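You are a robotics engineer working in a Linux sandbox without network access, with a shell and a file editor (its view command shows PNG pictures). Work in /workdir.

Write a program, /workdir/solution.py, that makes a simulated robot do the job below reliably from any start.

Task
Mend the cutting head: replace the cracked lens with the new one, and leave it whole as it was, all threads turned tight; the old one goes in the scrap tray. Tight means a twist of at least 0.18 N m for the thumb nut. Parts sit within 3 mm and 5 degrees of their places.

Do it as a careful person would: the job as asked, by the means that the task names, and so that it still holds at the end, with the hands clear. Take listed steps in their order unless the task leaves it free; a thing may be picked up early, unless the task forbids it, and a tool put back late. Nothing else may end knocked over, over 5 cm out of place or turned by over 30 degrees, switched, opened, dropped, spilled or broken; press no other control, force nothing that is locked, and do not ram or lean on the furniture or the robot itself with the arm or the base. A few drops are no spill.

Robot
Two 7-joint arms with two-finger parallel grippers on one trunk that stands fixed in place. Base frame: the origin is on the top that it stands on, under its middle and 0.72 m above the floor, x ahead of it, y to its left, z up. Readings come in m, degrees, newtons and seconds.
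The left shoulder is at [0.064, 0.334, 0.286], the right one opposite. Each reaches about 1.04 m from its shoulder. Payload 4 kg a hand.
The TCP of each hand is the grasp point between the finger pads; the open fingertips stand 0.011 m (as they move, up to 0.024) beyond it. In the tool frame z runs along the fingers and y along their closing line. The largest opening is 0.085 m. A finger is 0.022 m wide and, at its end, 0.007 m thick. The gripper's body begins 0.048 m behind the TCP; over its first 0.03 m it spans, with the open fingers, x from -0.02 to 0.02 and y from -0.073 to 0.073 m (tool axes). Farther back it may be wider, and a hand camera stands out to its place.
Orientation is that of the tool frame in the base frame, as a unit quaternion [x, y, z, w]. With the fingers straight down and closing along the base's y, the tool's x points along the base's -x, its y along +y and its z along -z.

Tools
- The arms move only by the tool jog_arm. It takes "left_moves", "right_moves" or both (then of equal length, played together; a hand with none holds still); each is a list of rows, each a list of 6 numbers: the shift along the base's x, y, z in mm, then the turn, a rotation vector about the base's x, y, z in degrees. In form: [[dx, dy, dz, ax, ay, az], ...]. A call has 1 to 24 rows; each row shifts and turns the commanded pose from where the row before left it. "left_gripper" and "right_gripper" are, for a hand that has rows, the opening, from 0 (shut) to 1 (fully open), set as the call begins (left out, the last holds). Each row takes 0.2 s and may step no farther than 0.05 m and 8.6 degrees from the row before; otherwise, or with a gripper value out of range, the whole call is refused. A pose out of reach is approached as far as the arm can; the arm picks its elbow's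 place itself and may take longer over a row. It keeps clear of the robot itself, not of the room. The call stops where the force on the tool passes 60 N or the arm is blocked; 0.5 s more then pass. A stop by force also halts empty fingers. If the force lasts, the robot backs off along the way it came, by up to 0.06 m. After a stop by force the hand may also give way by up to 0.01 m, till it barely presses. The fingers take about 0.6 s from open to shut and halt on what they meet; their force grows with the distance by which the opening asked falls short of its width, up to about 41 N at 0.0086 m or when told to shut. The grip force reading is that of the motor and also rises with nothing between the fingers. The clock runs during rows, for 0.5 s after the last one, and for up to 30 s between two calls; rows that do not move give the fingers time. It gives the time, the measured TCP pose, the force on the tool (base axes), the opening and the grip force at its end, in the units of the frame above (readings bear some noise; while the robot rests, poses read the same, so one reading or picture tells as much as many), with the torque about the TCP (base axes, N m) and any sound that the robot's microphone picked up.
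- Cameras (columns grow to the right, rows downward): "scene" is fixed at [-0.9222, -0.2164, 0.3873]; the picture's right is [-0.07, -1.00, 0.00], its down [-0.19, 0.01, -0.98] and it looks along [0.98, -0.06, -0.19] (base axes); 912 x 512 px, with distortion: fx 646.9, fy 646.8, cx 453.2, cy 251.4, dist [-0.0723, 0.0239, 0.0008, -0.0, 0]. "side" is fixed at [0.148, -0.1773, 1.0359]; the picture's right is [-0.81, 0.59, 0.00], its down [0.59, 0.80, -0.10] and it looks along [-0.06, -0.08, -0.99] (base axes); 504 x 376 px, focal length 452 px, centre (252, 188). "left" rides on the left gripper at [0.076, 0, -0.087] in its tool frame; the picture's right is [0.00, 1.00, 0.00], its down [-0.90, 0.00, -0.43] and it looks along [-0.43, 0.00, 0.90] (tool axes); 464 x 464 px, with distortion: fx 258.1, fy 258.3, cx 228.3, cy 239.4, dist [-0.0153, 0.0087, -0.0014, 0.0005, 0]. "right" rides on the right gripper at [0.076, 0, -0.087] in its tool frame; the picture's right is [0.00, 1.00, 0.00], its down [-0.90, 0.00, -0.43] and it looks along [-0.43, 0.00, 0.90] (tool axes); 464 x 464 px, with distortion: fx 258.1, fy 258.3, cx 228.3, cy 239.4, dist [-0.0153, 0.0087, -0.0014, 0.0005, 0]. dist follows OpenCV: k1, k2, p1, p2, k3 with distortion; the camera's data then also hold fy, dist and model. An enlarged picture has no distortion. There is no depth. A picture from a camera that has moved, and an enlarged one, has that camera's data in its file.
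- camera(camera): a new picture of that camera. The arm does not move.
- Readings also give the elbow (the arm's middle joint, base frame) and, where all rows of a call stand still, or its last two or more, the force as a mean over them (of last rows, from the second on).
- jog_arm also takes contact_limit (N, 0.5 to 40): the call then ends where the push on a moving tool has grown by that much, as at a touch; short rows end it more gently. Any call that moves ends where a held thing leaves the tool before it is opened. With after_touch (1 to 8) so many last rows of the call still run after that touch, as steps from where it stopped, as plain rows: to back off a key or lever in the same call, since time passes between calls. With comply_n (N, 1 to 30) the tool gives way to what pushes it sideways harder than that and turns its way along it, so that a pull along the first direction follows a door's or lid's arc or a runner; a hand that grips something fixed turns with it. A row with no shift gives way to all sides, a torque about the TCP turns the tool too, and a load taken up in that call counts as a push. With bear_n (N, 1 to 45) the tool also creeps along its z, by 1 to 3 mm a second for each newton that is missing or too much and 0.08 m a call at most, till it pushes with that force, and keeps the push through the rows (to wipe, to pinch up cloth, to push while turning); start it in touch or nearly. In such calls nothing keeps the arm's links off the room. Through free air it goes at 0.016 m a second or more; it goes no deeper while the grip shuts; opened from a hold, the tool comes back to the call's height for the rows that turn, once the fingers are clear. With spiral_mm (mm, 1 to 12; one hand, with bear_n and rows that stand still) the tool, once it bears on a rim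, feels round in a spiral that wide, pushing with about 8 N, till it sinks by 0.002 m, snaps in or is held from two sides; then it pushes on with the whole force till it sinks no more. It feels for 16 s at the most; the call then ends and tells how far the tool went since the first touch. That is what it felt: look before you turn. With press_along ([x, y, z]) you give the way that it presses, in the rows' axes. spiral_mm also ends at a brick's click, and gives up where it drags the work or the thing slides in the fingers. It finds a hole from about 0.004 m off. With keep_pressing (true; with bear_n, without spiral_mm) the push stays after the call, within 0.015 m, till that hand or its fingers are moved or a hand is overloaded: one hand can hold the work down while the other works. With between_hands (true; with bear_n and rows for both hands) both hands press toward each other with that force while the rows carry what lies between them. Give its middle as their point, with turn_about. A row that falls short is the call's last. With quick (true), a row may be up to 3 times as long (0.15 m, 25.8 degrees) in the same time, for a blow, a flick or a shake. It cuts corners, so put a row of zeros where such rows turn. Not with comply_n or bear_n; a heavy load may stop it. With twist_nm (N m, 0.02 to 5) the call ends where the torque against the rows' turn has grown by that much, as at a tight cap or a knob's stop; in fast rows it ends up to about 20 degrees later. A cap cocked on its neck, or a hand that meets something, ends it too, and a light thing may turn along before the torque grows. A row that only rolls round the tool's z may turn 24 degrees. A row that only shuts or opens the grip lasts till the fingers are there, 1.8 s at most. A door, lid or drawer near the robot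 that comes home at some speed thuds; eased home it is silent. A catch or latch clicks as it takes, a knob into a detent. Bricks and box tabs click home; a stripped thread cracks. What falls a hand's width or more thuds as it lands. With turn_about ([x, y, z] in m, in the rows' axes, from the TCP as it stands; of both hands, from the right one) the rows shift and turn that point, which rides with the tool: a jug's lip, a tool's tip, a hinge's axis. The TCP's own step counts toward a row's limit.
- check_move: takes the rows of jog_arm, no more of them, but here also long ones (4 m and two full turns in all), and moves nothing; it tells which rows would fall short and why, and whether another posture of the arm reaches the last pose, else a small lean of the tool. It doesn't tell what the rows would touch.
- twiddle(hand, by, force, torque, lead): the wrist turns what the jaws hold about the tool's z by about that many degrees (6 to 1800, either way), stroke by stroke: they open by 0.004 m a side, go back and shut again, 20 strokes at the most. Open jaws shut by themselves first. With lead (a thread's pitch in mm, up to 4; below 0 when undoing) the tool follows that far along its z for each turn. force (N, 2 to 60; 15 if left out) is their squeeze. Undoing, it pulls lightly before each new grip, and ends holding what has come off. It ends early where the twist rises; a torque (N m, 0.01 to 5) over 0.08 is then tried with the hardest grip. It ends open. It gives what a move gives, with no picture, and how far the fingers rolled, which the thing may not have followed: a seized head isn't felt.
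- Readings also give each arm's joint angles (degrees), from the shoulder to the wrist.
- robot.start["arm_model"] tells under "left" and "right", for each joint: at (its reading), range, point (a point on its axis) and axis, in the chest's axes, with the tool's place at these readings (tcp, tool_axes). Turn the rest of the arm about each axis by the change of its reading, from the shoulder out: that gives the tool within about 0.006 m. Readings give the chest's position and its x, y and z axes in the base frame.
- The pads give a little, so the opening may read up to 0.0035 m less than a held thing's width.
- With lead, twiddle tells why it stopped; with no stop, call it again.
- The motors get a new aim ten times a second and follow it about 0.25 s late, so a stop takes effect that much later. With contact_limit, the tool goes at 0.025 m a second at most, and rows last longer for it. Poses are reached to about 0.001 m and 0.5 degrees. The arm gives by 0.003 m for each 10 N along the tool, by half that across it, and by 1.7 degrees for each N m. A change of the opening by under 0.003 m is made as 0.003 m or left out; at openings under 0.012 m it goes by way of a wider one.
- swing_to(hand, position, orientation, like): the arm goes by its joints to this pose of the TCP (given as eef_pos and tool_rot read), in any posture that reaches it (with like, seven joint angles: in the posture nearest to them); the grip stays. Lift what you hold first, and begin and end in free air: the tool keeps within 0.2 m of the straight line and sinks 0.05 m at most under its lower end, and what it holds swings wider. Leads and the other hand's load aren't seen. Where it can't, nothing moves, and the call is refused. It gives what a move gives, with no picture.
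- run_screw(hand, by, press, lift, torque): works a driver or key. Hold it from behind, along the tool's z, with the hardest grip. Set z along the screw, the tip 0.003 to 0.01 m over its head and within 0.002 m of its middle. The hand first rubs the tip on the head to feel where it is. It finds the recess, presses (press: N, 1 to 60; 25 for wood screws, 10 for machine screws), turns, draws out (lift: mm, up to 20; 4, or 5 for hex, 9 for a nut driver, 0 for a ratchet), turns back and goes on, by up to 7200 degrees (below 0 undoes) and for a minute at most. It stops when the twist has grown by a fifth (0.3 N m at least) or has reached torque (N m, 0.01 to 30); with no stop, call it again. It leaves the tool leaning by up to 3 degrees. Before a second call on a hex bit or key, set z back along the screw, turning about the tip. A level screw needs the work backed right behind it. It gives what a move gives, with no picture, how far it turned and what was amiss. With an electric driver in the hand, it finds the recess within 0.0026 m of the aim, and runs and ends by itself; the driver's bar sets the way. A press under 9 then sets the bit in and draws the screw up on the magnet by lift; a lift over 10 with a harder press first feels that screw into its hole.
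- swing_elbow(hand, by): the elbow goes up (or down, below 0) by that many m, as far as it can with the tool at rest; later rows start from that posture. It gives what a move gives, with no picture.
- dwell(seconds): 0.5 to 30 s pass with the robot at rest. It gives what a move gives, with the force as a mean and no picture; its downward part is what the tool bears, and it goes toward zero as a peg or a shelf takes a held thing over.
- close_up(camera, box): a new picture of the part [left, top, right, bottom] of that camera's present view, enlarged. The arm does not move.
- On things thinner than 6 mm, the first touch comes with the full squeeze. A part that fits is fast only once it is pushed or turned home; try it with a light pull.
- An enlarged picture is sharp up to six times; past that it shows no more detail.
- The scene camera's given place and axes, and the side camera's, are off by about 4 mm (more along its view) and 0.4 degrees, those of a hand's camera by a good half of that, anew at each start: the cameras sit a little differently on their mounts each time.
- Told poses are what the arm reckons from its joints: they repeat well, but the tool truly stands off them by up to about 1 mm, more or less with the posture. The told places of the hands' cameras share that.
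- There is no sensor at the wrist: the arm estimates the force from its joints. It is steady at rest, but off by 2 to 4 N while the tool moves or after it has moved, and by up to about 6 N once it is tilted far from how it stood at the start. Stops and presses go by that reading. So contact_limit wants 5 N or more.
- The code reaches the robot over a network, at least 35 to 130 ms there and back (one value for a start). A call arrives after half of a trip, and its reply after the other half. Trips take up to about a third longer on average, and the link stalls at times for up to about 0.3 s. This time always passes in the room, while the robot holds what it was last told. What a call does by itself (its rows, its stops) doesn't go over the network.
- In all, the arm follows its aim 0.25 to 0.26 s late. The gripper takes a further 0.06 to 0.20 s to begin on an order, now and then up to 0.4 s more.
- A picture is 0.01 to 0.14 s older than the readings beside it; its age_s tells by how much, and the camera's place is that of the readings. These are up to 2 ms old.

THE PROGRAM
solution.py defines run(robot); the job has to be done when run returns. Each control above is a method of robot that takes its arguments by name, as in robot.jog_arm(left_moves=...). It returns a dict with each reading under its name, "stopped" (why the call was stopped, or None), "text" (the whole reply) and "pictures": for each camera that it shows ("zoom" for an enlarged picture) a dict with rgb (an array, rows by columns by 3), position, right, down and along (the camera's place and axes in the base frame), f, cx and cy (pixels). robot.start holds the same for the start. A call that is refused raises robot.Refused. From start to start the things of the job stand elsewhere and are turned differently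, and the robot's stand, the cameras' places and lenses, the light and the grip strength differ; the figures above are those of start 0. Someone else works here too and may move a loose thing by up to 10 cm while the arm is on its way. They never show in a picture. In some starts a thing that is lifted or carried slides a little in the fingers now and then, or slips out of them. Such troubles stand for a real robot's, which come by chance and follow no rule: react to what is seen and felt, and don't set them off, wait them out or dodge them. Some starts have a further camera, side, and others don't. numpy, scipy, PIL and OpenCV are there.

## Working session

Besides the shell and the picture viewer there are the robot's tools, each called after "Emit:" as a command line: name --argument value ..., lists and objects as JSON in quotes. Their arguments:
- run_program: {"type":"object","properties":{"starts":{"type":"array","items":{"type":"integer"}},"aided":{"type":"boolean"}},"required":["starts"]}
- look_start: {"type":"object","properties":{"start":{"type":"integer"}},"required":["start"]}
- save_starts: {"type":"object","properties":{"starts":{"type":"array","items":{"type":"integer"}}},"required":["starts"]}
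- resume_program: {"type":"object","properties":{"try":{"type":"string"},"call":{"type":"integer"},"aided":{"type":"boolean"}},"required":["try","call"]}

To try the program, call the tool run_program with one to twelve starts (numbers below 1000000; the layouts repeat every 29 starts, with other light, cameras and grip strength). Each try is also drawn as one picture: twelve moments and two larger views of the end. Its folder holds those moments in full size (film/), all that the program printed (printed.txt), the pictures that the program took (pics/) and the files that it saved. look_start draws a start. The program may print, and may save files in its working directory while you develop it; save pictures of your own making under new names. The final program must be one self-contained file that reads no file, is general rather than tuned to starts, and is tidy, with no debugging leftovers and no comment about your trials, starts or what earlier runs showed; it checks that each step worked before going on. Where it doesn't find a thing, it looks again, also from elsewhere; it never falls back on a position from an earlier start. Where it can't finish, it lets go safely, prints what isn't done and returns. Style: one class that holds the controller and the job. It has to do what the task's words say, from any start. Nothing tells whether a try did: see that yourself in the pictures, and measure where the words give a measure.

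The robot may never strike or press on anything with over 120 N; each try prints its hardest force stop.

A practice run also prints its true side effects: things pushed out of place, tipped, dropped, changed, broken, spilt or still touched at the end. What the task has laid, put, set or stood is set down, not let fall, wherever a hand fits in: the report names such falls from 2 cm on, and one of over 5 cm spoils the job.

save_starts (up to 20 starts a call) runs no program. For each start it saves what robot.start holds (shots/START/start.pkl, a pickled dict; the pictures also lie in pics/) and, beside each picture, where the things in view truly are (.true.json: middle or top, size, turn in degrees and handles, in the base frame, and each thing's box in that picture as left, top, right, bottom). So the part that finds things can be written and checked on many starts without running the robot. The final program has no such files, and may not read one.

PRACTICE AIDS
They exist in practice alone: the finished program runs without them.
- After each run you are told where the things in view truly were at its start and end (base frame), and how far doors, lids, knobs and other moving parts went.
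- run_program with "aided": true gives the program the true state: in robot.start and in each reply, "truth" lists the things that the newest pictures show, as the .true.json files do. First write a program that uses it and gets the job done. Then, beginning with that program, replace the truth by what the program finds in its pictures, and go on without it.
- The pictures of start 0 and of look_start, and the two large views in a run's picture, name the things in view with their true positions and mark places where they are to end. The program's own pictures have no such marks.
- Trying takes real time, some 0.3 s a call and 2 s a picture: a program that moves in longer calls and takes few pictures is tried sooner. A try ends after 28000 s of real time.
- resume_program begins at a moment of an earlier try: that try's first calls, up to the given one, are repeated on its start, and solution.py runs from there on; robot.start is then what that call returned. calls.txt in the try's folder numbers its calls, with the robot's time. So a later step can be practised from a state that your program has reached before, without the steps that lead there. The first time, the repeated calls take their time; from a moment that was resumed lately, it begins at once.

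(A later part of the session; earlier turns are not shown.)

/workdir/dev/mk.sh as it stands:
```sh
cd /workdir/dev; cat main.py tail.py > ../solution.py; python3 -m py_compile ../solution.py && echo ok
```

```bash
cd /workdir; sed -n 420,1010p dev/main.py
```

```text
        return self.still_held()

    def put(self, part, place):
        """Carry the held part to a place and leave it there; failing that, on the bench or back where it lay."""
        for attempt in range(8):
            grasp, leeway = self.planned_grasp, LEEWAY * (place != 'astray')
            goal = next((goal for goal in self.goals(part, self.hand, grasp, place)[:8]
                         if self.travel(self.lifted(goal, place) @ grasp, goal @ grasp, leeway)), None)
            if not self.still_held() or goal is None and place == 'astray':
                return
            if goal is not None:
                if place == 'head' or attempt:
                    self.measure_grasp(part)
                if (place != 'tray' or self.tray_in_place()) and self.leave(part, goal, place):
                    return
            if goal is None or attempt > 2 and place in ('head', 'tray'):
                part.balks[self.hand, place] += 1
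                place = 'astray' if place == 'bench' else 'bench'

    def leave(self, part, goal, place):
        """From over its goal: set the part down, let go and see where it is. Tells whether the hand is rid of it."""
        over = self.lifted(goal, place) @ self.grasp
        self.align(over)
        if not (self.thread_on(part, goal) if place == 'head' else self.set_down(part, goal)):
            self.rise(over[2, 3] - self.aim[self.hand][2])
            return not self.still_held()
        part.place, part.pose = place, goal
        if place != 'head' and not part.is_nut:
            part.pose = frame(*goal[:2, 3], TRAY_FLOOR * (place == 'tray'), state_of(goal)[3])
        screwed = place == 'head' and part.is_nut and self.screw(part)
        self.release()
        self.rise(over[2, 3] - self.aim[self.hand][2])
        if screwed and self.is_down(part):
            part.tight = True
            print(f'The {part.name} is turned down with {part.twist:.2f} N m.')
        elif place == 'tray' and not self.tray_in_place():
            part.place = None
        else:
            self.inspect(part)
        return True

    def set_down(self, part, goal):
        """Lower the held part till it rests. Where something is in the way, the map notes it."""
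        left = self.lower(frame(z=-0.002) @ goal @ self.grasp, 0.005)
        if left > 0.009 and self.holding():
            stamp(self.relief, carry(goal, part.shell), left)
        return left <= 0.009 and self.holding()

    def thread_on(self, part, seat):
        """Lower the held part over the studs: a plate onto its seat, a nut to the start of the thread."""
        def at(height):
            return frame(z=height - seat[2, 3]) @ seat @ self.grasp
        self.align(at(STUD_TOP + 0.004))
        if self.lower(at(THREAD_TOP - 0.002), 0.0015) > 0.0035 and self.holding():
            self.drive(np.tile(self.aim[self.hand], (3, 1)), bear_n=8, spiral_mm=4)
            self.aim[self.hand] = self.measured(self.hand)
        if not self.holding() or self.held_pose()[2, 3] > THREAD_TOP + 0.002:
            return False
        if part.is_nut:
            return True
        down = frame(*self.aim[self.hand])
        down[2, 3] = at(seat[2, 3] - 0.0015)[2, 3]
        return self.lower(down, 0.004, 12) < 0.004 and self.holding()

    def tray_in_place(self):
        """Tells whether the tray stands where it stood; if not, it is found anew."""
        stayed = self.in_place(self.tray, 0.004)
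        if self.tray.place is None:
            self.search(self.tray)
        return stayed

    def revisit_tray(self):
        """See that the cracked lens still lies in the tray."""
        if any(self.travel(view) for view in self.views(self.tray.pose[:3, 3], 0.2, 0.06, 0.04)):
            if not (self.tray_in_place() and self.inspect(self.old_lens)):
                self.old_lens.place = None

    # ---------------------------------------------------------------- threads

    def unscrew(self, nut):
        """Turn the gripped nut stroke by stroke till it lifts off its stud. Tells whether it is held."""
        low, high = self.arc(nut, self.hand, self.planned_grasp)
        turned, needed = 0, THREAD - 100 if nut.tight else 0
        nut.tight = False
        for _ in range(80):
            turned += self.turn(self.stroke(high, LEAD))
            if turned > needed and self.comes_free():
                return True
            if turned > 2 * THREAD:
                break
            if not self.regrip(nut, low, min(turned, THREAD) * LEAD):
                return False
        raise RuntimeError(f'the {nut.name} does not come off')

    def screw(self, nut):
        """Run the gripped nut down its thread, then go on in small steps till it is tight. The torque
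        readings are noisy, so many are averaged. Tells whether the nut stayed on its stud."""
        low, high = self.arc(nut, self.hand, self.planned_grasp)
        turned, caught, twists = 0, False, []
        for _ in range(80):
            if turned < THREAD - 150:
                turned += self.turn(self.stroke(max(low, self.aim[self.hand][3] + turned - THREAD + 100), LEAD))
            if turned > 450 and not caught:
                caught = not self.comes_free()
                if not caught:
                    turned = 0
                    self.lower(frame(z=-0.006) @ frame(*self.aim[self.hand]), 0.0015)
            for state in self.stroke(low, LEAD, 8) if turned >= THREAD - 150 else ():
                turned += self.turn([state])
                twists.append(self.twist() - np.mean(self.idle_twists[self.hand]))
                for count, enough in TIGHT:
                    nut.twist = np.mean(twists[-count:])
                    if len(twists) >= count and nut.twist >= enough:
                        return True
            if turned > 2 * THREAD:
                break
            if not self.regrip(nut, high, max(THREAD - turned, 0) * LEAD):
                return False
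        raise RuntimeError(f'the {nut.name} does not get tight')

    def is_down(self, nut):
        """See whether a nut has come down its stud all the way."""
        picture = self.zoom(self.hand, carry(nut.pose, nut.shell))
        pose, quality = self.fit(nut, picture, nut.pose, (0.0002, 0.0002, 0.004, 0, 0, 0))
        return quality > 0.25 and pose[2, 3] < nut.pose[2, 3] + 0.003

    def twist(self):
        return self.reading[self.hand + '_ft_torque'][2]

    def stroke(self, yaw, lead=0.0, rate=14):
        """States that turn the hand about the nut's axis toward a yaw, as far as the arm can, following the lead."""
        start = self.aim[self.hand]
        axis = (frame(*start) @ np.linalg.inv(self.grasp))[:2, 3]
        if np.linalg.norm(axis - start[:2]) < 0.0008 and np.hypot(*start[4:]) < 0.8:
            axis = start[:2]
        else:
            rate = 8
        count = 1 + int(abs(yaw - start[3]) / rate)
        angles = np.linspace(0, yaw - start[3], count + 1)[1:25]
        states = state_of(frame(*axis, angles * lead, angles) @ frame(*-axis) @ frame(*start))
        states[:, 3] = start[3] + angles
        short = self.first_short(states)
        return states if short is None else states[:max(short - 1, 0)]

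    def turn(self, states):
        """Go through the states; gives the angle turned."""
        yaw = self.aim[self.hand][3]
        self.drive(states)
        return abs(self.aim[self.hand][3] - yaw)

    def regrip(self, nut, yaw, height):
        """Let go of the nut, turn back to a yaw and take it again, at a height over its seat."""
        self.release(STROKE_OPENING)
        self.idle_twists[self.hand].append(self.twist())
        self.grasp = self.planned_grasp
        if self.turn(self.stroke(yaw)) < 15:
            return False
        self.idle_twists[self.hand].append(self.twist())
        self.resync()
        self.raise_elbow()
        x, y, z = (self.head.pose @ nut.seat)[:3, 3]
        self.align(frame(x, y, z + height, self.aim[self.hand][3]) @ self.grasp, 0.001)
        return self.take_hold(nut)

    def comes_free(self):
        """Pull lightly on the gripped nut; go back down if the thread holds it."""
        start, height = self.aim[self.hand], self.measured(self.hand)[2]
        self.drive(line(start, start + (0, 0, 0.004, 0, 0, 0), 0.002, 8))
        if self.measured(self.hand)[2] - height > 0.002:
            return True
        self.drive([start])
        return False

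    # ---------------------------------------------------------------- choosing grasps and places

    @staticmethod
    def grasps(part):
        """Poses of the hand in the part's frame, the plainest first. A nut is taken from above to turn it,
        at a slant to stand it up or to lay it down, and from its side or end to end to shift it.
        A plate is taken across its width, or by its faces when it is on edge."""
        if part.is_nut:
            above = frame(*part.middle, pitch=np.array([0, -6, 6, -12, 12])) @ frame(z=PAD)
            pitch = np.array([45, 35, -55, -48, 90, -90, 70, -70, 110, -110, 135, -135, 145, -145, 180])
            by_shank = np.abs(np.abs(pitch) - 140) < 10
            around = frame(z=np.where(by_shank, 0.009, part.middle[2]), pitch=pitch) @ frame(z=PAD_END)
            lean, shift, yaw = combinations([0, -15, 15, -30], [0, -0.005, 0.005], [90, -90])
            ends = frame(z=part.height / 2, pitch=90) @ frame(y=shift, yaw=yaw, pitch=lean) @ frame(z=PAD_END)
            return np.concatenate([above, around, ends])
        pitch, shift = combinations([0, -6, 6, -12, 12, -18, 18, -30], [0, -0.012, 0.012, -0.022, 0.022, -0.03, 0.03])
        order = np.argsort(np.abs(pitch) + 700 * np.abs(shift), kind='stable')
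        height = 0.0105 + 0.011 * np.sin(np.radians(np.abs(pitch)))
        across = frame(x=shift, z=height, pitch=pitch)[order]
        lean, shift, side = combinations([0, -15, 15], [0.03, -0.03], [1, -1])
        faces = frame(shift, side * 0.0115, part.height / 2, roll=-90 * side) @ frame(pitch=lean)
        return np.concatenate([across, faces]) @ frame(z=PAD)

    @staticmethod
    def stance(part, tilt):
        """The pose of a part that rests on the origin, tipped over by an angle: a plate about its length."""
        pose = (frame(pitch=tilt) if part.is_nut else frame(roll=tilt)) @ frame(*-part.middle)
        return frame(z=-carry(pose, part.shell)[:, 2].min()) @ pose

    @staticmethod
    def likenesses(part):
        """The poses that the part's symmetry makes the same as its present one."""
        if not part.is_nut:
            return part.pose @ frame(yaw=np.array([0, 180]))
        x, y, z = part.pose[:3, 2]
        yaw, pitch = np.degrees([np.arctan2(y, x), np.arctan2(np.hypot(x, y), z)])
        return frame(*part.pose[:3, 3], yaw, pitch) @ frame(yaw=np.arange(0, 360, 20))

    @staticmethod
    def lifted(pose, place):
        return frame(z=OVER_STUDS - pose[..., 2, 3] if place == 'head' else OVER_BENCH) @ pose

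    def can_bring(self, part, hand, place):
        return next(self.options(part, hand, place), None) is not None

    def options(self, part, hand, place):
        """Grasps that suit the part both where it is and at the place, each with the part's pose
        turned the way in which the hand takes it."""
        heights = self.terrain(without=part)
        for grasp in self.grasps(part):
            if part.place == 'head':
                poses = self.seatings(part, hand, grasp)
            else:
                poses = self.likenesses(part)
                poses = self.handiest(hand, poses[self.workable(hand, poses, grasp, part.place, heights)], grasp,
                                      widen(heights, 0.012))
            if len(poses) and len(self.goals(part, hand, grasp, place)):
                for pose in poses[:2]:
                    yield grasp, pose

    def goals(self, part, hand, grasp, place):
        """Poses at a place in which a part so grasped can be set down, the best first."""
        if place == 'astray':
            return [part.pose]
        return {'head': self.seatings, 'bench': self.parkings, 'tray': self.scrappings}[place](part, hand, grasp)

    def seatings(self, part, hand, grasp):
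        seat = self.head.pose @ part.seat
        if part.is_nut:
            low, high = self.arc(part, hand, grasp) if grasp[2, 2] > 0.9 else (0, 0)
            return frame(*seat[:3, 3], (low + high) / 2 + np.array([0, -25, 25])) if high - low > 60 else []
        poses = seat @ frame(yaw=np.array([0, 180]))
        heights = self.terrain(without=self.head)
        return self.handiest(hand, poses[self.workable(hand, poses, grasp, 'head', heights)], grasp,
                             widen(heights, 0.012))

    def arc(self, nut, hand, grasp):
        """The widest range of yaws through which the hand can turn a nut on its stud."""
        x, y, z = (self.head.pose @ nut.seat)[:3, 3]
        yaws = self.bearing(hand, np.array([x, y])) + np.arange(-150, 151, 5)
        heights = self.terrain(without=self.head)
        heights = np.maximum(widen(heights, 0.008), widen(heights * (heights == POST), 0.015))
        good = self.workable(hand, frame(x, y, z, yaws), grasp, 'head', heights)
        runs = [list(run) for fits, run in itertools.groupby(range(len(yaws)), good.__getitem__) if fits]
        run = max(runs, key=len, default=[0])
        trim = max(len(run) - 45, 0) // 2
        return yaws[run[trim]], yaws[run[-1 - trim]]

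    def parkings(self, part, hand, grasp):
        """Poses on the bare bench, upright if the grasp allows. Else a plate is tipped so that it
        settles flat, and a nut is laid down; if it lay before, such that it can be stood up from there."""
        heights = self.terrain(without=part)
        for tilt in (0, -90, 90, 180) if part.is_nut else (0, TIPPING, -TIPPING):
            stance = self.stance(part, tilt)
            if (stance @ grasp)[2, 2] < np.cos(np.radians(MOST_LEAN)):
                continue
            poses, found = self.spots(part, hand, stance, grasp, heights), []
            for first in range(0, len(poses), 400):
                some = poses[first:first + 400]
                some = some[self.workable(hand, some, grasp, 'bench', widen(heights, 0.01))]
                if abs(tilt) == 90 and abs(part.pose[2, 2]) < 0.6:
                    slanted = frame(*part.middle, 90 + tilt, 45) @ frame(z=PAD_END)
                    some = some[self.workable(hand, some, slanted, 'bench', widen(heights, 0.025))]
                found += list(some)
                if len(found) > 150:
                    break
            if found:
                return [found[rank] for rank in (0, 3, 8, 16, 30, 50, 90, 150) if rank < len(found)]
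        return []

    def spots(self, part, hand, stance, grasp, heights):
        """Poses with room all round, the nearest to the head first, and well in from the bench's edge.
        What one arm may have to pass to the other goes where both reach."""
        inland = distance_transform_edt(self.bench) * CELL
        room = distance_transform_edt((heights == 0) & (inland > 0.02)) * CELL
< truncated lines 289-345 >
... return poses[np.argsort(np.abs(self.wrist_turn(hand, poses @ grasp)) + 100 * cramped)]

    def workable(self, hand, poses, grasp, place, heights):
        """For which poses of a part the hand can come down to it without touching anything else."""
        low, high = poses @ grasp, self.lifted(poses, place) @ grasp
        good = self.in_reach(hand, low, 0.006) & self.in_reach(hand, high, 0.006)
        good &= (low[:, 2, 2] > np.cos(np.radians(MOST_LEAN))) & (np.abs(low[:, 2, 1]) < 0.63)
        good[good] = self.clearance(low[good], self.hand_points, heights) > -0.001
        return good

    # ---------------------------------------------------------------- models of the robot and the bench

    @staticmethod
    def hand_model(opening):
        """Points on the undersides of the fingers, the gripper's body, the camera and the wrist."""
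        half = opening / 2
        slabs = ((0, -0.011, 0.011, half + 0.008), (0.015, -0.011, 0.011, half + 0.012),
                 (0.036, -0.019, 0.019, half + 0.015), (0.048, -0.02, 0.02, half + 0.032),
                 (0.085, -0.025, 0.025, 0.069), (0.095, 0.04, 0.102, 0.024))
        points = [rim((0.046,) * 3, z, 0.012)[0] for z in (0.09, 0.2, WRIST)]
        for height, back, front, side in slabs:
            along = np.linspace(back, front, 2 + int((front - back) / 0.012))
            across = np.linspace(-side, side, 2 + int(side / 0.005))
            points.append(np.column_stack(combinations(along, across, height - FINGERTIP)))
        return np.vstack(points)

    def bearing(self, hand, points):
        out = points[..., :2] - self.shoulder[hand][:2]
        return np.degrees(np.arctan2(out[..., 1], out[..., 0]))

    def wrist_turn(self, hand, poses):
        """How far the last joint stands from the middle of its range."""
        return wrap(state_of(poses)[..., 3] - self.bearing(hand, poses[..., :3, 3] + WRIST * poses[..., :3, 2]))

    def in_reach(self, hand, poses, margin=0.0):
        """Whether the arm, elbow up, reaches the poses with a margin to spare, its links clear of the
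        clutter and of the other arm."""
        wrist = poses[..., :3, 3] + WRIST * poses[..., :3, 2]
        out = wrist - self.shoulder[hand]
        span, level = np.linalg.norm(out, axis=-1), np.linalg.norm(out[..., :2], axis=-1)
        bend = np.arccos(np.clip((FOREARM ** 2 + span ** 2 - UPPER_ARM ** 2) / (2 * FOREARM * span), -1, 1))
        slope = np.arctan2(out[..., 2], level) - bend
        forearm = np.concatenate([out[..., :2] * (np.cos(slope) / level)[..., None], np.sin(slope)[..., None]], -1)
        good = (span > 0.25 + 2 * margin) & (span < 0.731 - margin) & ((forearm * poses[..., :3, 2]).sum(-1) < 0.42)
        elbow = wrist - FOREARM * forearm
        for points in (*np.linspace(wrist, elbow, 5), 0.75 * elbow + 0.25 * self.shoulder[hand]):
            good &= points[..., 2] - 0.045 > look_up(self.crest, points)
            good &= np.linalg.norm((points - self.shoulder[OTHER[hand]])[..., :2], axis=-1) > 0.088
        return good & (np.abs(self.wrist_turn(hand, poses)) < 165 - 1000 * margin)

    def terrain(self, without=None):
        """A map of heights: clutter as the cameras saw it, and the known things by their shapes."""
        return np.maximum(self.clutter(), widen(self.solids(without), CELL))

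    def clutter(self):
        heights = self.relief * np.maximum(self.bench, self.leaflet)
        for shoulder in self.shoulder.values():
            stamp(heights, rim((0.075,) * 3)[0] + shoulder, 0)
        return heights

    def solids(self, without=None):
        heights = np.zeros(CELLS, np.float32)
        for outline, top in ((TRAY, self.tray.height), (TRAY_INSIDE, TRAY_FLOOR)) if self.tray.place else ():
            stamp(heights, carry(self.tray.pose, rim(outline)[0]), top)
        tops = [rim((0.04,) * 3, POST)[0] + shoulder for shoulder in self.shoulder.values()]
        tops += [rim((0.055,) * 3, 0.12)[0], rim((0.06, 0.025, 0.02), POST)[0] - (0.04, 0, 0)]
        with_head = self.head.place and without is not self.head
        if with_head:
            tops += [carry(self.head.pose, rim(outline, top)[0]) for outline, top in HEAD_FOOT]
            tops += [carry(self.head.pose, rim(SHANK, STUD_TOP)[0] + (x, 0, 0)) for x in (STUD, -STUD)]
        tops += [carry(part.pose, piece) for part in self.parts for piece in part.pieces
                 if part is not without and (part.place in LOOSE or part.place == 'head' and with_head)]
        for points in sorted(tops, key=lambda points: points[:, 2].max()):
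            stamp(heights, points, points[:, 2].max())
        return heights

    @staticmethod
    def clearance(poses, points, heights):
        points = carry(poses, points)
        return (points[..., 2] - look_up(heights, points)).min(-1)

    def clear_map(self, thing, pose):
        """What the cameras took for clutter on and right beside a known thing is the thing itself."""
        for outline in [foot for foot, _ in HEAD_FOOT] if thing is self.head else [thing.outline]:
            stamp(self.relief, carry(pose, prism(np.add(outline, 0.014), -0.01, thing.height + 0.01)), 0)

    def carve(self, picture):
        """Nothing stands where the camera sees through to the bare bench."""
        green = cv2.morphologyEx(self.mask(picture, 'green'), cv2.MORPH_OPEN, np.ones((3, 3)))
        green = cv2.morphologyEx(green, cv2.MORPH_CLOSE, np.ones((3, 3)))
        cells = cv2.resize(self.ground, None, fx=1 / COARSE, fy=1 / COARSE, interpolation=cv2.INTER_AREA)
        for level in LEVELS[LEVELS < picture['position'][2] - 0.05]:
            ray = cells + (0, 0, level) - picture['position']
            pixels = cv2.resize(project(picture, cells + (0, 0, level)), CELLS[::-1])
            steep = cv2.resize(np.linalg.norm(ray[..., :2], axis=-1) + 1.6 * ray[..., 2], CELLS[::-1]) < 0
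            free = (sample(green, pixels) > 0.9) & steep & ~self.leaflet
            self.relief[free] = np.minimum(self.relief[free], level)
        bare = cv2.erode((self.relief == 0).astype(np.uint8), np.ones((9, 9)))
        count, patches, stats, _ = cv2.connectedComponentsWithStats(bare)
        areas = stats[1:, cv2.CC_STAT_AREA]
        if count > 1:
            self.bench[:] = 0
            stamp(self.bench, self.ground[np.isin(patches, 1 + np.flatnonzero(areas > 0.1 * areas.max()))], 1)
        self.crest = widen(self.clutter(), 0.06)

    def map_leaflet(self, pictures):
        """The leaflet leans back over its foot, so the cameras see under its top and not along its face.
        Where the map shows that foot, enter the real shape, leaning the way that the pictures show."""
        def match(poses, gap):
            outlines = (rim(np.add(LEAFLET_FOOT, (way, way, 0)), spacing=0.02)[0] for way in (-gap, gap))
            within, without = (look_up(covered, carry(poses, outline)).mean(-1) for outline in outlines)
            return 3 * within - without - 2

        def face(pose, low, high):
            x, rise = combinations(np.linspace(-high, high, 20) * LEAFLET_FOOT[0], np.linspace(low, high, 20))
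            return carry(pose, np.c_[x, rise * LEAFLET_LEAN - LEAFLET_FOOT[1], rise * LEAFLET_TOP])

        def bench_shown(pose):
            return np.mean([sample(self.mask(picture, 'green'), project(picture, face(pose, 0.2, 0.93)[None]))
                            for picture in pictures])

        covered = cv2.GaussianBlur((self.relief > 0).astype(np.float32), (0, 0), 1)
        spots = self.ground[::6, ::6][(self.bench * distance_transform_edt(covered > 0.5) * CELL > 0.07)[::6, ::6]]
        if not len(spots):
            return
        poses = frame(*spots.T, np.arange(0, 180, 4)[:, None]).reshape(-1, 4, 4)
        for step in (0.016, 0.008, 0.004):
            pose = poses[match(poses, step).argmax()]
            shifts = step * np.linspace(-1, 1, 9)
            poses = pose @ frame(*combinations(shifts, shifts, 0, 250 * shifts))
        pose, reverse = sorted(pose @ frame(yaw=np.array([0, 180])), key=bench_shown)
        if match(pose, 0.014) > 0.7 and 4 * bench_shown(pose) + 0.002 < bench_shown(reverse):
            heights = np.zeros(CELLS, np.float32)
            stamp(heights, carry(pose, rim(LEAFLET_FOOT)[0]), 0.004)
            for rise in np.linspace(0.01, 1, 100):
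                stamp(heights, face(pose, rise - 0.01, 1), rise * LEAFLET_TOP)
            self.leaflet = widen(heights, 0.012) > 0
            self.relief[self.leaflet] = widen(heights, 0.005)[self.leaflet]
            self.crest = widen(self.clutter(), 0.06)

    # ---------------------------------------------------------------- seeing

    def picture(self, hand, reply, key):
        self.reading.update(reply)
        picture = {name: np.array(value, float) for name, value in reply['pictures'][key].items()
                   if name in ('rgb', 'position', 'right', 'down', 'along', 'f', 'fy', 'cx', 'cy', 'dist')}
        picture.update(hand=hand, hand_axes=frame(*self.measured(hand))[:3, :3])
        picture['position'] += picture['hand_axes'] @ self.camera_error.get(hand, np.zeros(3))
        rgb = picture['rgb'].astype(np.float32) / 255
        if hand not in self.balance:
            cast = np.log(np.maximum(rgb, 0.1) / BENCH_RGB)
            bench = (np.abs(cast @ (-0.5, 1, -0.5)) < 0.1) & (np.abs(cast @ (1, 0, -1)) < 0.6)
            if bench.mean() > 0.03:
                self.balance[hand] = (BENCH_RGB / np.median(rgb[bench], axis=0)).astype(np.float32)
        gains = self.balance.get(hand, np.ones(3, np.float32))
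        picture['rgb'] = np.minimum(rgb * gains, gains.min())
        picture['hsv'] = cv2.cvtColor(cv2.GaussianBlur(picture['rgb'], (0, 0), 0.7), cv2.COLOR_RGB2HSV)
        picture['hsv'][..., 0] = (picture['hsv'][..., 0] + 30) % 360 - 30
        picture['fingers'] = self.finger_mask(picture)
        return picture

    def finger_mask(self, picture):
        """Where the hand's own fingers stand in a picture just taken."""
        hand, mask = picture['hand'], np.zeros(picture['rgb'].shape[:2], np.float32)
        opening = self.reading[hand + '_width']
        points = np.maximum(self.hand_model(opening), (-1, opening / 2, -1))
        for side in (1, -1):
            corners = project(picture, carry(frame(*self.measured(hand)), points[points[:, 2] < 0.02] * (1, side, 1)))
            cv2.fillConvexPoly(mask, cv2.convexHull(corners.astype(np.int32)), 1)
        return mask

    def look(self, hand):
        picture = self.picture(hand, self.robot.camera(camera=hand), hand)
        self.carve(picture)
        return picture

    def zoom(self, hand, points, margin=0.012):
        """An enlarged picture that shows the points."""
        pixels, scale = self.framing(hand, frame(*self.measured(hand)), points)
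        size = len(self.robot.start['pictures'][hand]['rgb'])
        half = np.clip(np.ptp(pixels, axis=0).max() / 2 + margin * scale, size / 12, size / 2)
        middle = np.clip((pixels.min(0) + pixels.max(0)) / 2, half, size - half)
        box = [int(edge) for edge in (*(middle - half), *(middle + half))]
        return self.picture(hand, self.robot.close_up(camera=hand, box=box), 'zoom')

    def framing(self, hand, poses, points):
        """Where the hand's camera would show the points from these poses, and its pixels to the metre."""
        camera = dict(self.robot.start['pictures'][hand], position=CAMERA, right=np.array([0, -1, 0]),
                      down=np.array([-0.902, 0, 0.432]), along=np.array([-0.432, 0, -0.902]))
        points = carry(np.linalg.inv(poses), points)
        return project(camera, points), camera['f'] / np.linalg.norm(points - CAMERA, axis=-1).mean()

    def mask(self, picture, colour):
        if colour not in picture:
            low, high = np.array(COLOURS[colour], float).T
            mask = (cv2.inRange(picture['hsv'], low, high) > 0).astype(np.float32)
            picture[colour] = mask * (1 - self.mask(picture, 'green')) if colour == 'black' else mask
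        return picture[colour]

    def looks(self, thing):
        """The ways a thing may look from above. Each is a row of marks: (colour, height, region, the share
        of it in that colour that scores nothing, and the share that scores in full)."""
        if thing is self.head:
            return [(('black', HEAD_TOP - 0.004, lambda x, y: np.hypot(x - STUD, y) < 0.011, 0, 0.95),
                     ('black', HEAD_TOP - 0.004, lambda x, y: np.hypot(x + STUD, y) < 0.011, 0, 0.95),
                     ('copper', 0.09, lambda x, y: np.hypot(x, y) < 0.008, 0, 0.8),
                     ('silver', 0.084, lambda x, y: outside(PLATE, x, y) < 0, 0, 0.6),
                     ('green', 0, lambda x, y: np.abs(np.hypot(x, 1.3 * y) - 0.09) < 0.012, 0, 0.4))]

        def marks(outline, core=0.0):
            def body(x, y):
                return (outside(outline, x, y) < 0) & (np.hypot(x, y) >= core)

            def around(x, y):
                return np.abs(outside(outline, x, y) - 0.011) < 0.007

            colour, height = thing.colour, thing.middle[2]
            return (colour, height, body, 0, 1), (colour, height, around, 1, 0), ('green', height, around, -1, 0.6)

        if thing.outline == PLATE:
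            return [marks(PLATE, 0.014), marks((0.05, 0.007, 0.002))]
        return [marks(np.add(thing.outline, 0.007 if thing is self.tray else 0))]

    def candidates(self, thing, picture, floor):
        """Poses at which the picture looks like the thing, the likeliest first: on the bench, or with a
        higher floor, on the head."""
        step = 0.003
        looks = self.looks(thing)
        reach = np.arange(-1.2, 1.2, step / picture['position'][2]) * picture['position'][2]
        x, y = np.meshgrid(*(reach + middle for middle in picture['position'][:2]), indexing='ij')
        spots = np.stack([x, y, 0 * x + floor], -1)
        layers = [sample(self.mask(picture, mark[0]), project(picture, spots + (0, 0, mark[1]))) for mark in looks[0]]
        u, v = np.mgrid[-35:36, -35:36] * step
        best, best_yaw = np.zeros(x.shape), np.zeros(x.shape)
        for yaw, marks in itertools.product(range(0, 180, 180 if thing.is_nut else 6), looks):
            cos, sin = np.cos(np.radians(yaw)), np.sin(np.radians(yaw))
            score = 1
            for layer, (_, _, region, worst, enough) in zip(layers, marks):
                kernel = region(cos * u + sin * v, cos * v - sin * u).astype(np.float32)
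                share = cv2.filter2D(layer, -1, kernel / kernel.sum())
                score = score * np.clip((share - worst) / (enough - worst), 0, 1)
            best_yaw[score > best] = yaw
            best = np.maximum(best, score)
        if floor:
            best[np.linalg.norm(spots[..., :2] - self.head.pose[:2, 3], axis=-1) > 0.07] = 0
        elif thing.is_nut or thing is self.covers[-1]:
            best[look_up(np.maximum(self.terrain(without=self.head), 1 - self.bench), spots) > 0.1] = 0
```

```bash
cd /workdir; cat dev/tail.py; cat dev/lg.sh; sh dev/mk.sh
```

```text
# ======================= development harness
import sys, time, traceback
def _fmt(a,n=1): return '['+' '.join(('%.'+str(n)+'f')%v for v in np.ravel(a))+']'
def _st(s): return _fmt(np.asarray(s)*[1e3,1e3,1e3,1,1,1])
class _Log:
    def __init__(s,robot): s._r=robot; s.start=robot.start; s.Refused=robot.Refused; s.n=0; s.p=0; s.m=None; s.truth={}
    def __getattr__(s,name):
        def call(**k):
            s.n+=1
            try: r=getattr(s._r,name)(**k)
            except s.Refused as e: print('#%d REFUSED'%s.n,name,k if name!='jog_arm' else '',e); raise
            h=k.get('hand') or k.get('camera') or ('left' if 'left_moves' in k else 'right')
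            who='<'.join([f.name for f in traceback.extract_stack()[-2::-1] if f.name not in('drive','w','call')][:2])
            ex=' '.join(l for l in r['text'].split('\n') if not l.startswith(("left_","right_","chest","clock","left joints","right joints")))
            if name=='check_move':
                if 'every row' not in r['text']: print('#%d check(%s) %d rows:'%(s.n,who,len(k[h+'_moves'])),ex[:330])
            elif name in('camera','close_up'):
                s.truth=r.get('truth',[]); s.p+=1; print('#%d pic %d'%(s.n,s.p),h,who)
            else:
                if s.m: s.m.reading.update(r)
                o={a:b for a,b in k.items() if 'moves' not in a and a not in('hand','position','orientation','like')}
                print('#%d %.0fs %s %s'%(s.n,r['clock'],h[0],who),_st(s.m.measured(h)),'F',_fmt(r[h+'_force']),'T%.2f'%r[h+'_ft_torque'][2],'w%.1f'%(r[h+'_width']*1e3),'j3,7',_fmt(np.array(r[h+'_joint angles'])[[2,6]],0),'e%.0f'%(r[h+'_elbow'][2]*100),'STOP' if r['stopped'] else '',ex[:200])
            return r
        return call
def _wrap(name,show):
    f=getattr(HeadMender,name)
    def w(s,*a,**k):
        t=time.process_time(); r=f(s,*a,**k); txt=show(s,r,*a)
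        if txt is not None: print('   >',name,txt,'cpu%.1f'%(time.process_time()-t))
        return r
    setattr(HeadMender,name,w)
def _tr(s,th,pose):
    n='thumb nut' if th.is_nut else 'nozzle block' if th is s.head else th.name
    c=[t for t in s.robot.truth if t['name']==n]
    if not c: return ''
    t=min(c,key=lambda t:np.linalg.norm(t['centre'][:2]-pose[:2,3]))
    return 'TRUE %s z%.0f yaw%d tilt%d'%(_fmt(np.array(t['centre'][:2])*1e3,0),t['foot_top_z'][0]*1e3,t['yaw'],t['tilt'])
_wrap('fit',lambda s,r,th,p,g,f:None if any(x.name=='locate' for x in traceback.extract_stack()) or (th is s.held and f[4]) else 'p%d %s %s q%.2f d%s %s'%(s.robot.p,th.name,_st(state_of(r[0])),r[1],_st(state_of(np.linalg.inv(g)@r[0])),_tr(s,th,r[0])))
_wrap('locate',lambda s,r,th,p,g:'p%d %s %s q%.2f %s'%(s.robot.p,th.name,_st(state_of(r[0])),r[1],_tr(s,th,r[0]@frame(0,0,th.height/2))))
_wrap('measure_grasp',lambda s,r,p:'%s'%_st(state_of(s.grasp)))
_wrap('approach',lambda s,r,p,pl:'%s -> %s via %s grasp %s'%(p.name,pl,r,_st(state_of(s.grasp)) if r else ''))
_wrap('pick',lambda s,r,p:'%s %s'%(p.name,r))
_wrap('put',lambda s,r,p,pl:'%s %s now %s'%(p.name,pl,p.place))
_wrap('push',lambda s,r,p,h:'%s %s %s'%(p.name,h,r))
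_wrap('search',lambda s,r,p:'%s'%p.name)
_wrap('screw',lambda s,r,*a:'%s idle %.2f'%(r,np.mean(s.idle_twists[s.hand])))
_wrap('travel',lambda s,r,g,*a:None if r else 'FAILED '+_st(state_of(g)))
_wrap('measure_head',lambda s,r:'%s cam %s'%(_st(state_of(s.head.pose)),_fmt(s.camera_error[s.hand]*1e3)))
def _map(m,name):
    h=m.terrain(); im=cv2.applyColorMap((np.sqrt(np.clip(h/0.3,0,1))*255).astype(np.uint8),cv2.COLORMAP_JET); im[(m.bench==0)&(h==0)]=60
    cv2.imwrite(name,im[::-1,::-1])
_wrap('choose_hand',lambda s,r:_map(s,'map0.png'))
def run(robot):
    out=sys.stdout; sys.stdout=open('log.txt','w',buffering=1)
    L=_Log(robot); m=L.m=HeadMender(L)
    try: m.mend(); _map(m,'map1.png')
    except Exception: print(traceback.format_exc()); print(traceback.format_exc()[-300:],file=out)
    sys.stdout=out; m.report()
sed -E "s/ j3,7 \[[^]]*\]//; s/ cpu0\.[0-9]//; s/-0\.0([] ])/0\1/g; s/ 0\.0([] ])/ 0\1/g; s/ 0\.0([] ])/ 0\1/g; s/  +/ /g; s/stopped in row ([0-9]+) \([a-z]+ hand\): the /r\1 /; s/; the commanded pose.*//; s/on the tool changed by as much as was asked//" "$@" | grep -v "pic "
ok
```

Emit:
run_program --starts '[50004]'

```text
start 50004: the program ran to its end; ended at 823 s after 590 calls; force stops 0; side effects: none; picture: runs/038_start50004/film.png
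truly, at the start (base frame, m): new lens middle [0.413, -0.087, 0.006], turned 49.0 degrees; spacer plate middle [0.42, 0.07, 0.053], turned 90.0 degrees; window cell middle [0.42, 0.07, 0.064], turned 90.0 degrees; nozzle block middle [0.42, 0.07, 0.086], turned 90.0 degrees; thumb nut middle [0.42, 0.036, 0.101], turned 90.0 degrees; thumb nut middle [0.42, 0.104, 0.101], turned 90.0 degrees; cracked lens middle [0.42, 0.07, 0.042], turned 90.0 degrees; scrap top [0.453, 0.275, 0.004], turned 57.0 degrees; scrap tray middle [0.453, 0.275, 0.015], turned 57.0 degrees; leaflet middle [0.172, 0.025, 0.133], turned 87.0 degrees
truly, at the end (base frame, m): new lens middle [0.42, 0.07, 0.042], turned 90.0 degrees; spacer plate middle [0.42, 0.07, 0.053], turned 90.0 degrees; window cell middle [0.42, 0.069, 0.064], turned 90.0 degrees; nozzle block middle [0.42, 0.069, 0.086], turned -90.0 degrees; thumb nut middle [0.42, 0.036, 0.101], turned 113.0 degrees; thumb nut middle [0.42, 0.104, 0.101], turned 100.0 degrees; cracked lens middle [0.453, 0.276, 0.01], turned -123.0 degrees; scrap top [0.452, 0.276, 0.004], turned 57.0 degrees; scrap tray middle [0.452, 0.276, 0.015], turned 57.0 degrees; leaflet middle [0.172, 0.025, 0.133], turned 87.0 degrees
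The cutting head is mended.
```

```bash
cd /workdir; sed -n 1230,1560p dev/main.py
```

```text
        for guess, freedom in tries:
            pose, quality = self.fit(part, picture, guess, freedom)
            slide = np.linalg.norm(carry(pose, [part.middle]) - carry(expected, [part.middle]))
            if quality > best + 0.08 and slide < 0.012:
                best, self.grasp = quality, np.linalg.inv(pose) @ hand
            if best > (0.6 if part.is_nut else 0.7):
                return

    def cracked(self, picture, pose):
        """The cracked glass is dark against its mount; the new one is bright."""
        def brightness(*radii):
            points = np.stack([rim((radius,) * 3, self.old_lens.height, radius / 6)[0] for radius in radii])
            return np.median(sample(picture['rgb'], project(picture, carry(pose, points)))[..., 0])
        return brightness(0.003, 0.005) < 0.72 * brightness(0.0155, 0.0165)

    def contour(self, thing, pose, picture):
        """The edges by which a thing is measured, in its own frame, and the way they run: the silhouette of
        a nut or the tray; of a plate, the face that is up, with its holes and cone."""
        if thing.outline != PLATE:
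            points, ways = silhouette(picture, pose, thing.pieces)
            if thing is self.held:
                aside = np.abs(carry(np.linalg.inv(self.grasp), points)[:, 1])
                return points[aside < aside.max() - 0.0023], ways[aside < aside.max() - 0.0023]
            return points, ways
        if abs(pose[2, 1]) > 0.75:
            side = np.column_stack(combinations((-0.0445, 0.0445), np.sign(pose[2, 1]) * PLATE[1], (0, thing.height)))
            points, ways = silhouette(picture, pose, [side])
            outer, outer_ways = silhouette(picture, pose, thing.pieces)
            cone = outer[:, 2] > thing.height + 0.001
            return np.vstack([points, outer[cone]]), np.vstack([ways, outer_ways[cone]])
        circles = [(CONE, 0)] if thing.colour == 'silver' else []
        if thing is not self.head and thing.place != 'head':
            circles += [(HOLE, STUD), (HOLE, -STUD)]
        edges = [rim(PLATE, thing.height)]
        for circle, x in circles:
            points, normals = rim(circle, thing.height, circle[0] / 3)
            edges.append((points + (x, 0, 0), -normals))
        points, normals = map(np.vstack, zip(*edges))
        return points, np.cross((0, 0, 1), normals)

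    def fit(self, thing, picture, guess, freedom, level=False):
        """Move a thing's contour onto the edges in a picture. `freedom` tells how far each of its six
        coordinates may be off, in its own axes or in level ones. Gives the pose and its quality: the share
        of the contour in view that lies on edges, judged more strictly for a plate on edge, which shows so few."""
        plate = thing.outline == PLATE
        image = picture['rgb'] if plate else cv2.GaussianBlur(self.mask(picture, thing.colour), (0, 0), 1.5)
        toppled = guess[2, 2] < 0.66
        if toppled and thing.colour == 'silver':
            image = np.dstack([image, 0.7 * self.mask(picture, 'copper')])
        scale = picture['f'] / np.linalg.norm(carry(guess, [(0, 0, thing.height)]) - picture['position'])
        middle = frame(*carry(guess, [thing.middle])[0]) if level else guess @ frame(*thing.middle)
        back = np.linalg.inv(middle) @ guess
        spins = thing.is_nut and abs(back[2, 2]) > 0.99
        freedom = np.multiply(freedom, (1, 1, 1, not spins, 1, 1))
        free = np.diag(freedom)[np.flatnonzero(freedom)]
        change = np.zeros(len(free))

        def pose(change):
            return middle @ frame(*change @ free) @ back

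        def pixels(change, offset=0):
            return project(picture, carry(pose(change), points + offset))

        def misses(change):
            return ((pixels(change) - edges) * across).sum(1)[found] / scale

        for reach in (0.007, 0.004, 0.002, 0.001):
            points, ways = self.contour(thing, pose(change), picture)
            along = pixels(change, 1e-4 * ways) - pixels(change)
            along /= np.linalg.norm(along, axis=1, keepdims=True) + 1e-12
            across = along[:, ::-1] * (-1, 1)
            edges, found = self.edges(image, pixels(change), along, across, max(4.0, reach * scale))
            in_view = (sample(picture['fingers'], pixels(change)[None])[0] == 0) | (thing is self.held)
            found &= in_view
            change = least_squares(lambda change: np.r_[misses(change) * 5 / reach, 0.3 * change], change,
                                   loss='cauchy', max_nfev=12).x
        tolerance = max(0.0003 if plate and not toppled else 0.0007, 1.5 / scale) * (2 if thing is self.tray else 1)
        missed = 1 - (np.abs(misses(change)) < tolerance).sum() / max(in_view.sum(), 0.6 * len(points))
        return pose(change), 1 - missed * (1.4 if plate and toppled else 1)

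    @staticmethod
    def edges(image, pixels, along, across, reach):
        """From inside each contour point outward: the first strong change of colour, and whether there is one."""
        steps = np.arange(-reach, reach + 0.01, 0.5)
        probes = pixels[:, None] + steps[:, None] * across[:, None]
        profile = sum(sample(image, probes + k * along[:, None], cv2.BORDER_REPLICATE) for k in (-1, 0, 1)) / 3
        slope = np.linalg.norm(gaussian_filter1d(np.atleast_3d(profile), 1.6, axis=1, order=1, mode='nearest'), axis=2)
        before, here, after = slope[:, :-2], slope[:, 1:-1], slope[:, 2:]
        peaks = (here >= before) & (here > after) & (here > np.maximum(0.016, 0.45 * slope.max(1, keepdims=True)))
        first = np.arange(len(pixels)), peaks.argmax(1)
        curve = np.minimum(before[first] - 2 * here[first] + after[first], -1e-9)
        offset = steps[first[1] + 1] + np.clip(0.25 * (before[first] - after[first]) / curve, -0.5, 0.5)
        return pixels + offset[:, None] * across, peaks.any(1)

    # ---------------------------------------------------------------- gripping

    def grip(self, opening):
        self.drive([self.aim[self.hand]], **{self.hand + '_gripper': opening / FULL_OPENING})

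    def take_hold(self, part):
        self.grip(0)
        self.held = part
        return self.holding()

    def release(self, opening=OPENING):
        self.held = None
        self.grip(opening)

    def holding(self):
        """Whether the opening is as wide as the part that should be in it."""
        widths = (2 * KNOB[0], 2 * SHANK[0]) if self.held.is_nut else (2 * PLATE[1],)
        if abs(self.grasp[2, 1]) > 0.7:
            widths = (self.held.height,)
        return any(abs(self.reading[self.hand + '_width'] - width) < 0.0035 for width in widths)

    def still_held(self):
        """Tells whether the part is still in the fingers; if not, it is noted as lost near the hand."""
        if self.held and not self.holding():
            print(f'The {self.held.name} has slipped out of the fingers.')
            self.held.place, self.held.pose = None, self.held_pose()
            self.release()
        return self.held is not None

    def held_pose(self):
        return frame(*self.measured(self.hand)) @ np.linalg.inv(self.grasp)

    def moving_points(self):
        if self.held is None:
            return self.hand_model(self.reading[self.hand + '_width'])
        return np.vstack([self.hand_points, carry(np.linalg.inv(self.grasp), self.held.shell)])

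    # ---------------------------------------------------------------- moving

    def measured(self, hand):
        """The hand's state, its yaw counted the way in which the last joint is wound."""
        pose = frame(*self.reading[hand + '_eef_pos'])
        pose[:3, :3] = Rotation.from_quat(self.reading[hand + '_tool_rot']).as_matrix() * (1, -1, -1)
        state = state_of(pose)
        wound = self.bearing(hand, state) - SIDE[hand] * self.reading[hand + '_joint angles'][6]
        state[3] = wound + wrap(state[3] - wound)
        return state

    def unwound(self, pose):
        """The state of a pose, with the yaw that the working hand can turn to."""
        state = state_of(pose)
        state[3] = self.bearing(self.hand, pose[:3, 3] + WRIST * pose[:3, 2]) + self.wrist_turn(self.hand, pose)
        return state

    @staticmethod
    def station(hand, number):
        x, y, yaw = STATIONS[number]
        return frame(x, SIDE[hand] * y, STATION_HEIGHT, SIDE[hand] * yaw)

    def rows(self, hand, states):
        poses = frame(*np.vstack([self.aim[hand], states]).T)
        turns = Rotation.from_matrix(poses[1:, :3, :3] @ np.swapaxes(poses[:-1, :3, :3], 1, 2))
        return np.c_[1000 * np.diff(poses[:, :3, 3], axis=0), turns.as_rotvec(degrees=True)].tolist()

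    def move_both(self, goals):
        count = max(len(line(self.aim[hand], goal, 0.03, 8.4)) for hand, goal in goals.items())
        paths = {hand: self.rows(hand, np.linspace(self.aim[hand], goals[hand], count + 1)[1:]) for hand in SIDE}
        for first in range(0, count, 24):
            moves = {hand + '_moves': rows[first:first + 24] for hand, rows in paths.items()}
            self.reading.update(self.robot.jog_arm(**moves))
            if self.reading['stopped']:
                raise RuntimeError('an arm was stopped while looking round')
        self.aim = {hand: self.measured(hand) for hand in SIDE}

    def drive(self, states, **options):
        """Send the working hand through the states, one row each. Tells whether it was not stopped.
        A hand that has lost its part stays where it is till it lets go."""
        hand = self.hand
        for first in range(0, len(states), 24):
            if self.held and not self.holding():
                return False
            part = np.array(states[first:first + 24])
            self.reading.update(self.robot.jog_arm(**{hand + '_moves': self.rows(hand, part)}, **options))
            if 'out of reach' in self.reading['text']:
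                self.aim[hand] = self.measured(hand)
                return False
            if self.reading['stopped']:
                way = np.vstack([np.linspace(a, b, 20) for a, b in zip([self.aim[hand], *part], part)])
                gaps = np.linalg.norm((way - self.measured(hand)) * np.repeat((1000, 1), 3), axis=1)
                self.aim[hand] = way[gaps.argmin()]
                return False
            self.aim[hand] = part[-1]
        return True

    def resync(self):
        """In free air: draw the reckoned aim toward where the hand really stands."""
        self.aim[self.hand] = self.aim[self.hand] + 0.7 * (self.measured(self.hand) - self.aim[self.hand])

    def glide(self, pose):
        self.drive(line(self.aim[self.hand], self.unwound(pose), 0.012, 6))
        self.resync()

    def rise(self, height):
        start = self.aim[self.hand]
        self.drive(line(start, start + (0, 0, height, 0, 0, 0), 0.008, 6))
        self.resync()

    def align(self, pose, tolerance=0.0004):
        for _ in range(3):
            error = np.abs(self.measured(self.hand) - self.unwound(pose))
            if np.hypot(*error[:2]) < tolerance and error[2] < 0.0012 and error[3:].max() < 1500 * tolerance:
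                return
            self.glide(pose)

    def lower(self, pose, step, force=7):
        """Go down to a pose, but stop at a touch. Gives the height that is left."""
        goal = self.unwound(pose)
        left = np.inf
        for _ in range(4):
            free = self.drive(line(self.aim[self.hand], goal, step, 6), contact_limit=force)
            before, left = left, self.measured(self.hand)[2] - goal[2]
            if free or left < 0.002 or before - left < 0.0007 or self.held and not self.holding():
                break
        return left

    def first_short(self, states):
        """The first of the states that the robot says it would not reach, or None."""
        text = self.robot.check_move(**{self.hand + '_moves': self.rows(self.hand, states[:24])})['text']
        if 'fall short' not in text:
            return None
        return int(re.search(r'fall short\D*(\d+)', text).group(1)) - 1

    def travel(self, goal, then=None, leeway=0.0):
        """Go to a pose by up to three straight legs that keep clear of everything, provided that the pose
        `then` is in reach from there, with leeway toward the nearest post. Tells whether there was such a way."""
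        self.raise_elbow()
        start, end, onward = self.aim[self.hand], self.unwound(goal), []
        if then is not None:
            toward = min(self.posts - then[:2, 3], key=np.linalg.norm)
            onward = [self.unwound(frame(*toward * shift / np.linalg.norm(toward)) @ then) for shift in (0, leeway)]
        places = [middle + shift for middle in (start[:2], end[:2], (start[:2] + end[:2]) / 2)
                  for shift in ((0, 0), *rim((0.07,) * 3, spacing=1)[0][:, :2])]
        nodes = np.array([start, end] + [(*place, z, *turn) for place in places for turn in (start[3:], end[3:])
                                         for z in (max(start[2], end[2]), 0.2, 0.345)])
        costs = cdist(*[nodes * np.repeat((1, 0.001), 3)] * 2) + 0.03 * (1 - np.eye(len(nodes)))
        weighed = np.eye(len(nodes), dtype=bool)
        points, tight = self.moving_points(), self.terrain()
        roomy = np.maximum(widen(tight, 0.012), widen(tight * (tight > 0.13) * (tight < POST), 0.035)) + 0.008
        refusals = 0
        while refusals < 8:
            totals = costs[0][:, None] + costs + costs[:, 1]
            route = (0, *np.unravel_index(totals.argmin(), totals.shape), 1)
            legs = [leg for leg in zip(route, route[1:]) if leg[0] != leg[1]]
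            if np.isinf(totals.min()):
                break
            leg = next((leg for leg in (legs[-1], *legs) if not weighed[leg]), None)
            if leg:
                costs[leg] += self.toll(*nodes[list(leg)], points, tight, roomy)
                weighed[leg] = True
                continue
            checks = [np.linspace(*nodes[list(leg)], 7)[1:] for leg in legs]
            short = self.first_short(np.vstack(checks + onward))
            if short is None:
                return self.follow([nodes[leg[1]] for leg in legs])
            if short >= 6 * len(legs):
                break
            costs[legs[short // 6]] = np.inf
            refusals += 1
        return False

    def toll(self, start, end, points, tight, roomy):
        """What a leg costs beyond its length: a little where it is cramped, all where it is blocked."""
        poses = frame(*line(start, end, 0.012, 6).T)
        if not self.in_reach(self.hand, poses).all():
            return np.inf
        if np.allclose(start[[0, 1, 3]], end[[0, 1, 3]]) and end[2] > start[2]:
            return 0
        cramped = poses[self.clearance(poses, points, roomy) < 0]
        return np.inf if (self.clearance(cramped, points, tight) < 0.003).any() else 0.04 * len(cramped)

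    def follow(self, corners):
        states = []
        for start, end in zip([self.aim[self.hand], *corners], corners):
            states += [*line(start, end, 0.02 if self.held else 0.03, 8), end]
        if not self.drive(states[:-1]) and self.reading['stopped'] and (self.held is None or self.holding()):
            raise RuntimeError('the arm met something on its way')
        self.resync()
        self.raise_elbow()
        return True

    def raise_elbow(self):
        """The elbow sinks sideways as the hand rolls to and fro; bring it back up, the sooner the lower it is."""
        low = self.reading[self.hand + '_elbow'][2] < LOW_ELBOW
        if abs(self.reading[self.hand + '_joint angles'][2]) > (25 if low else 55):
            self.reading.update(self.robot.swing_elbow(hand=self.hand, by=0.2))

    def take_turn(self, hand, work):
        """Make this hand the working one. The other arm folds back, leaning away from the work."""
        idle = OTHER[hand]
        facing = np.clip(-SIDE[idle] * self.bearing(idle, work[:3, 3]), -25, 40)
        near = np.linalg.norm(work[:2, 3] - self.shoulder[idle][:2]) < 0.18
        if hand == self.hand and not (near and abs(facing - self.folded[idle]) > 10):
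            return
        if self.hand and not self.travel(self.station(self.hand, 0)):
            raise RuntimeError('the arm finds no way back')
        joints = (FOLDED + (facing, 0, 0, 0, 0, 0, 0)).tolist()
        self.swing(idle, self.forward(idle, joints), joints)
        self.folded[idle] = facing
        if self.folded.pop(hand, None) is not None:
            self.swing(hand, self.station(hand, 0), self.rest[hand])
        self.hand = hand
        self.grip(OPENING)

    def swing(self, hand, pose, joints):
        orientation = Rotation.from_matrix(pose[:3, :3] * (1, -1, -1)).as_quat()
        self.reading.update(self.robot.swing_to(hand=hand, position=pose[:3, 3].tolist(),
                                                orientation=orientation.tolist(), like=list(joints)))
        self.aim[hand] = self.measured(hand)
        if self.reading['stopped']:
            raise RuntimeError(f'the {hand} arm was stopped in its swing')

    def forward(self, hand, joints):
        """The hand's pose at these joint angles."""
        model = self.robot.start['arm_model'][hand]
        pose = frame(*self.chest)
        for angle, rest, point, axis in zip(joints, model['at'], np.array(model['point']), np.array(model['axis'])):
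            turn = np.eye(4)
            turn[:3, :3] = Rotation.from_rotvec(axis * (angle - rest), degrees=True).as_matrix()
            pose = pose @ frame(*point) @ turn @ frame(*-point)
        tool = frame(*model['tcp'])
        tool[:3, :3] = np.transpose(model['tool_axes']) * (1, -1, -1)
        return pose @ tool


def run(robot):
    HeadMender(robot).mend()
```

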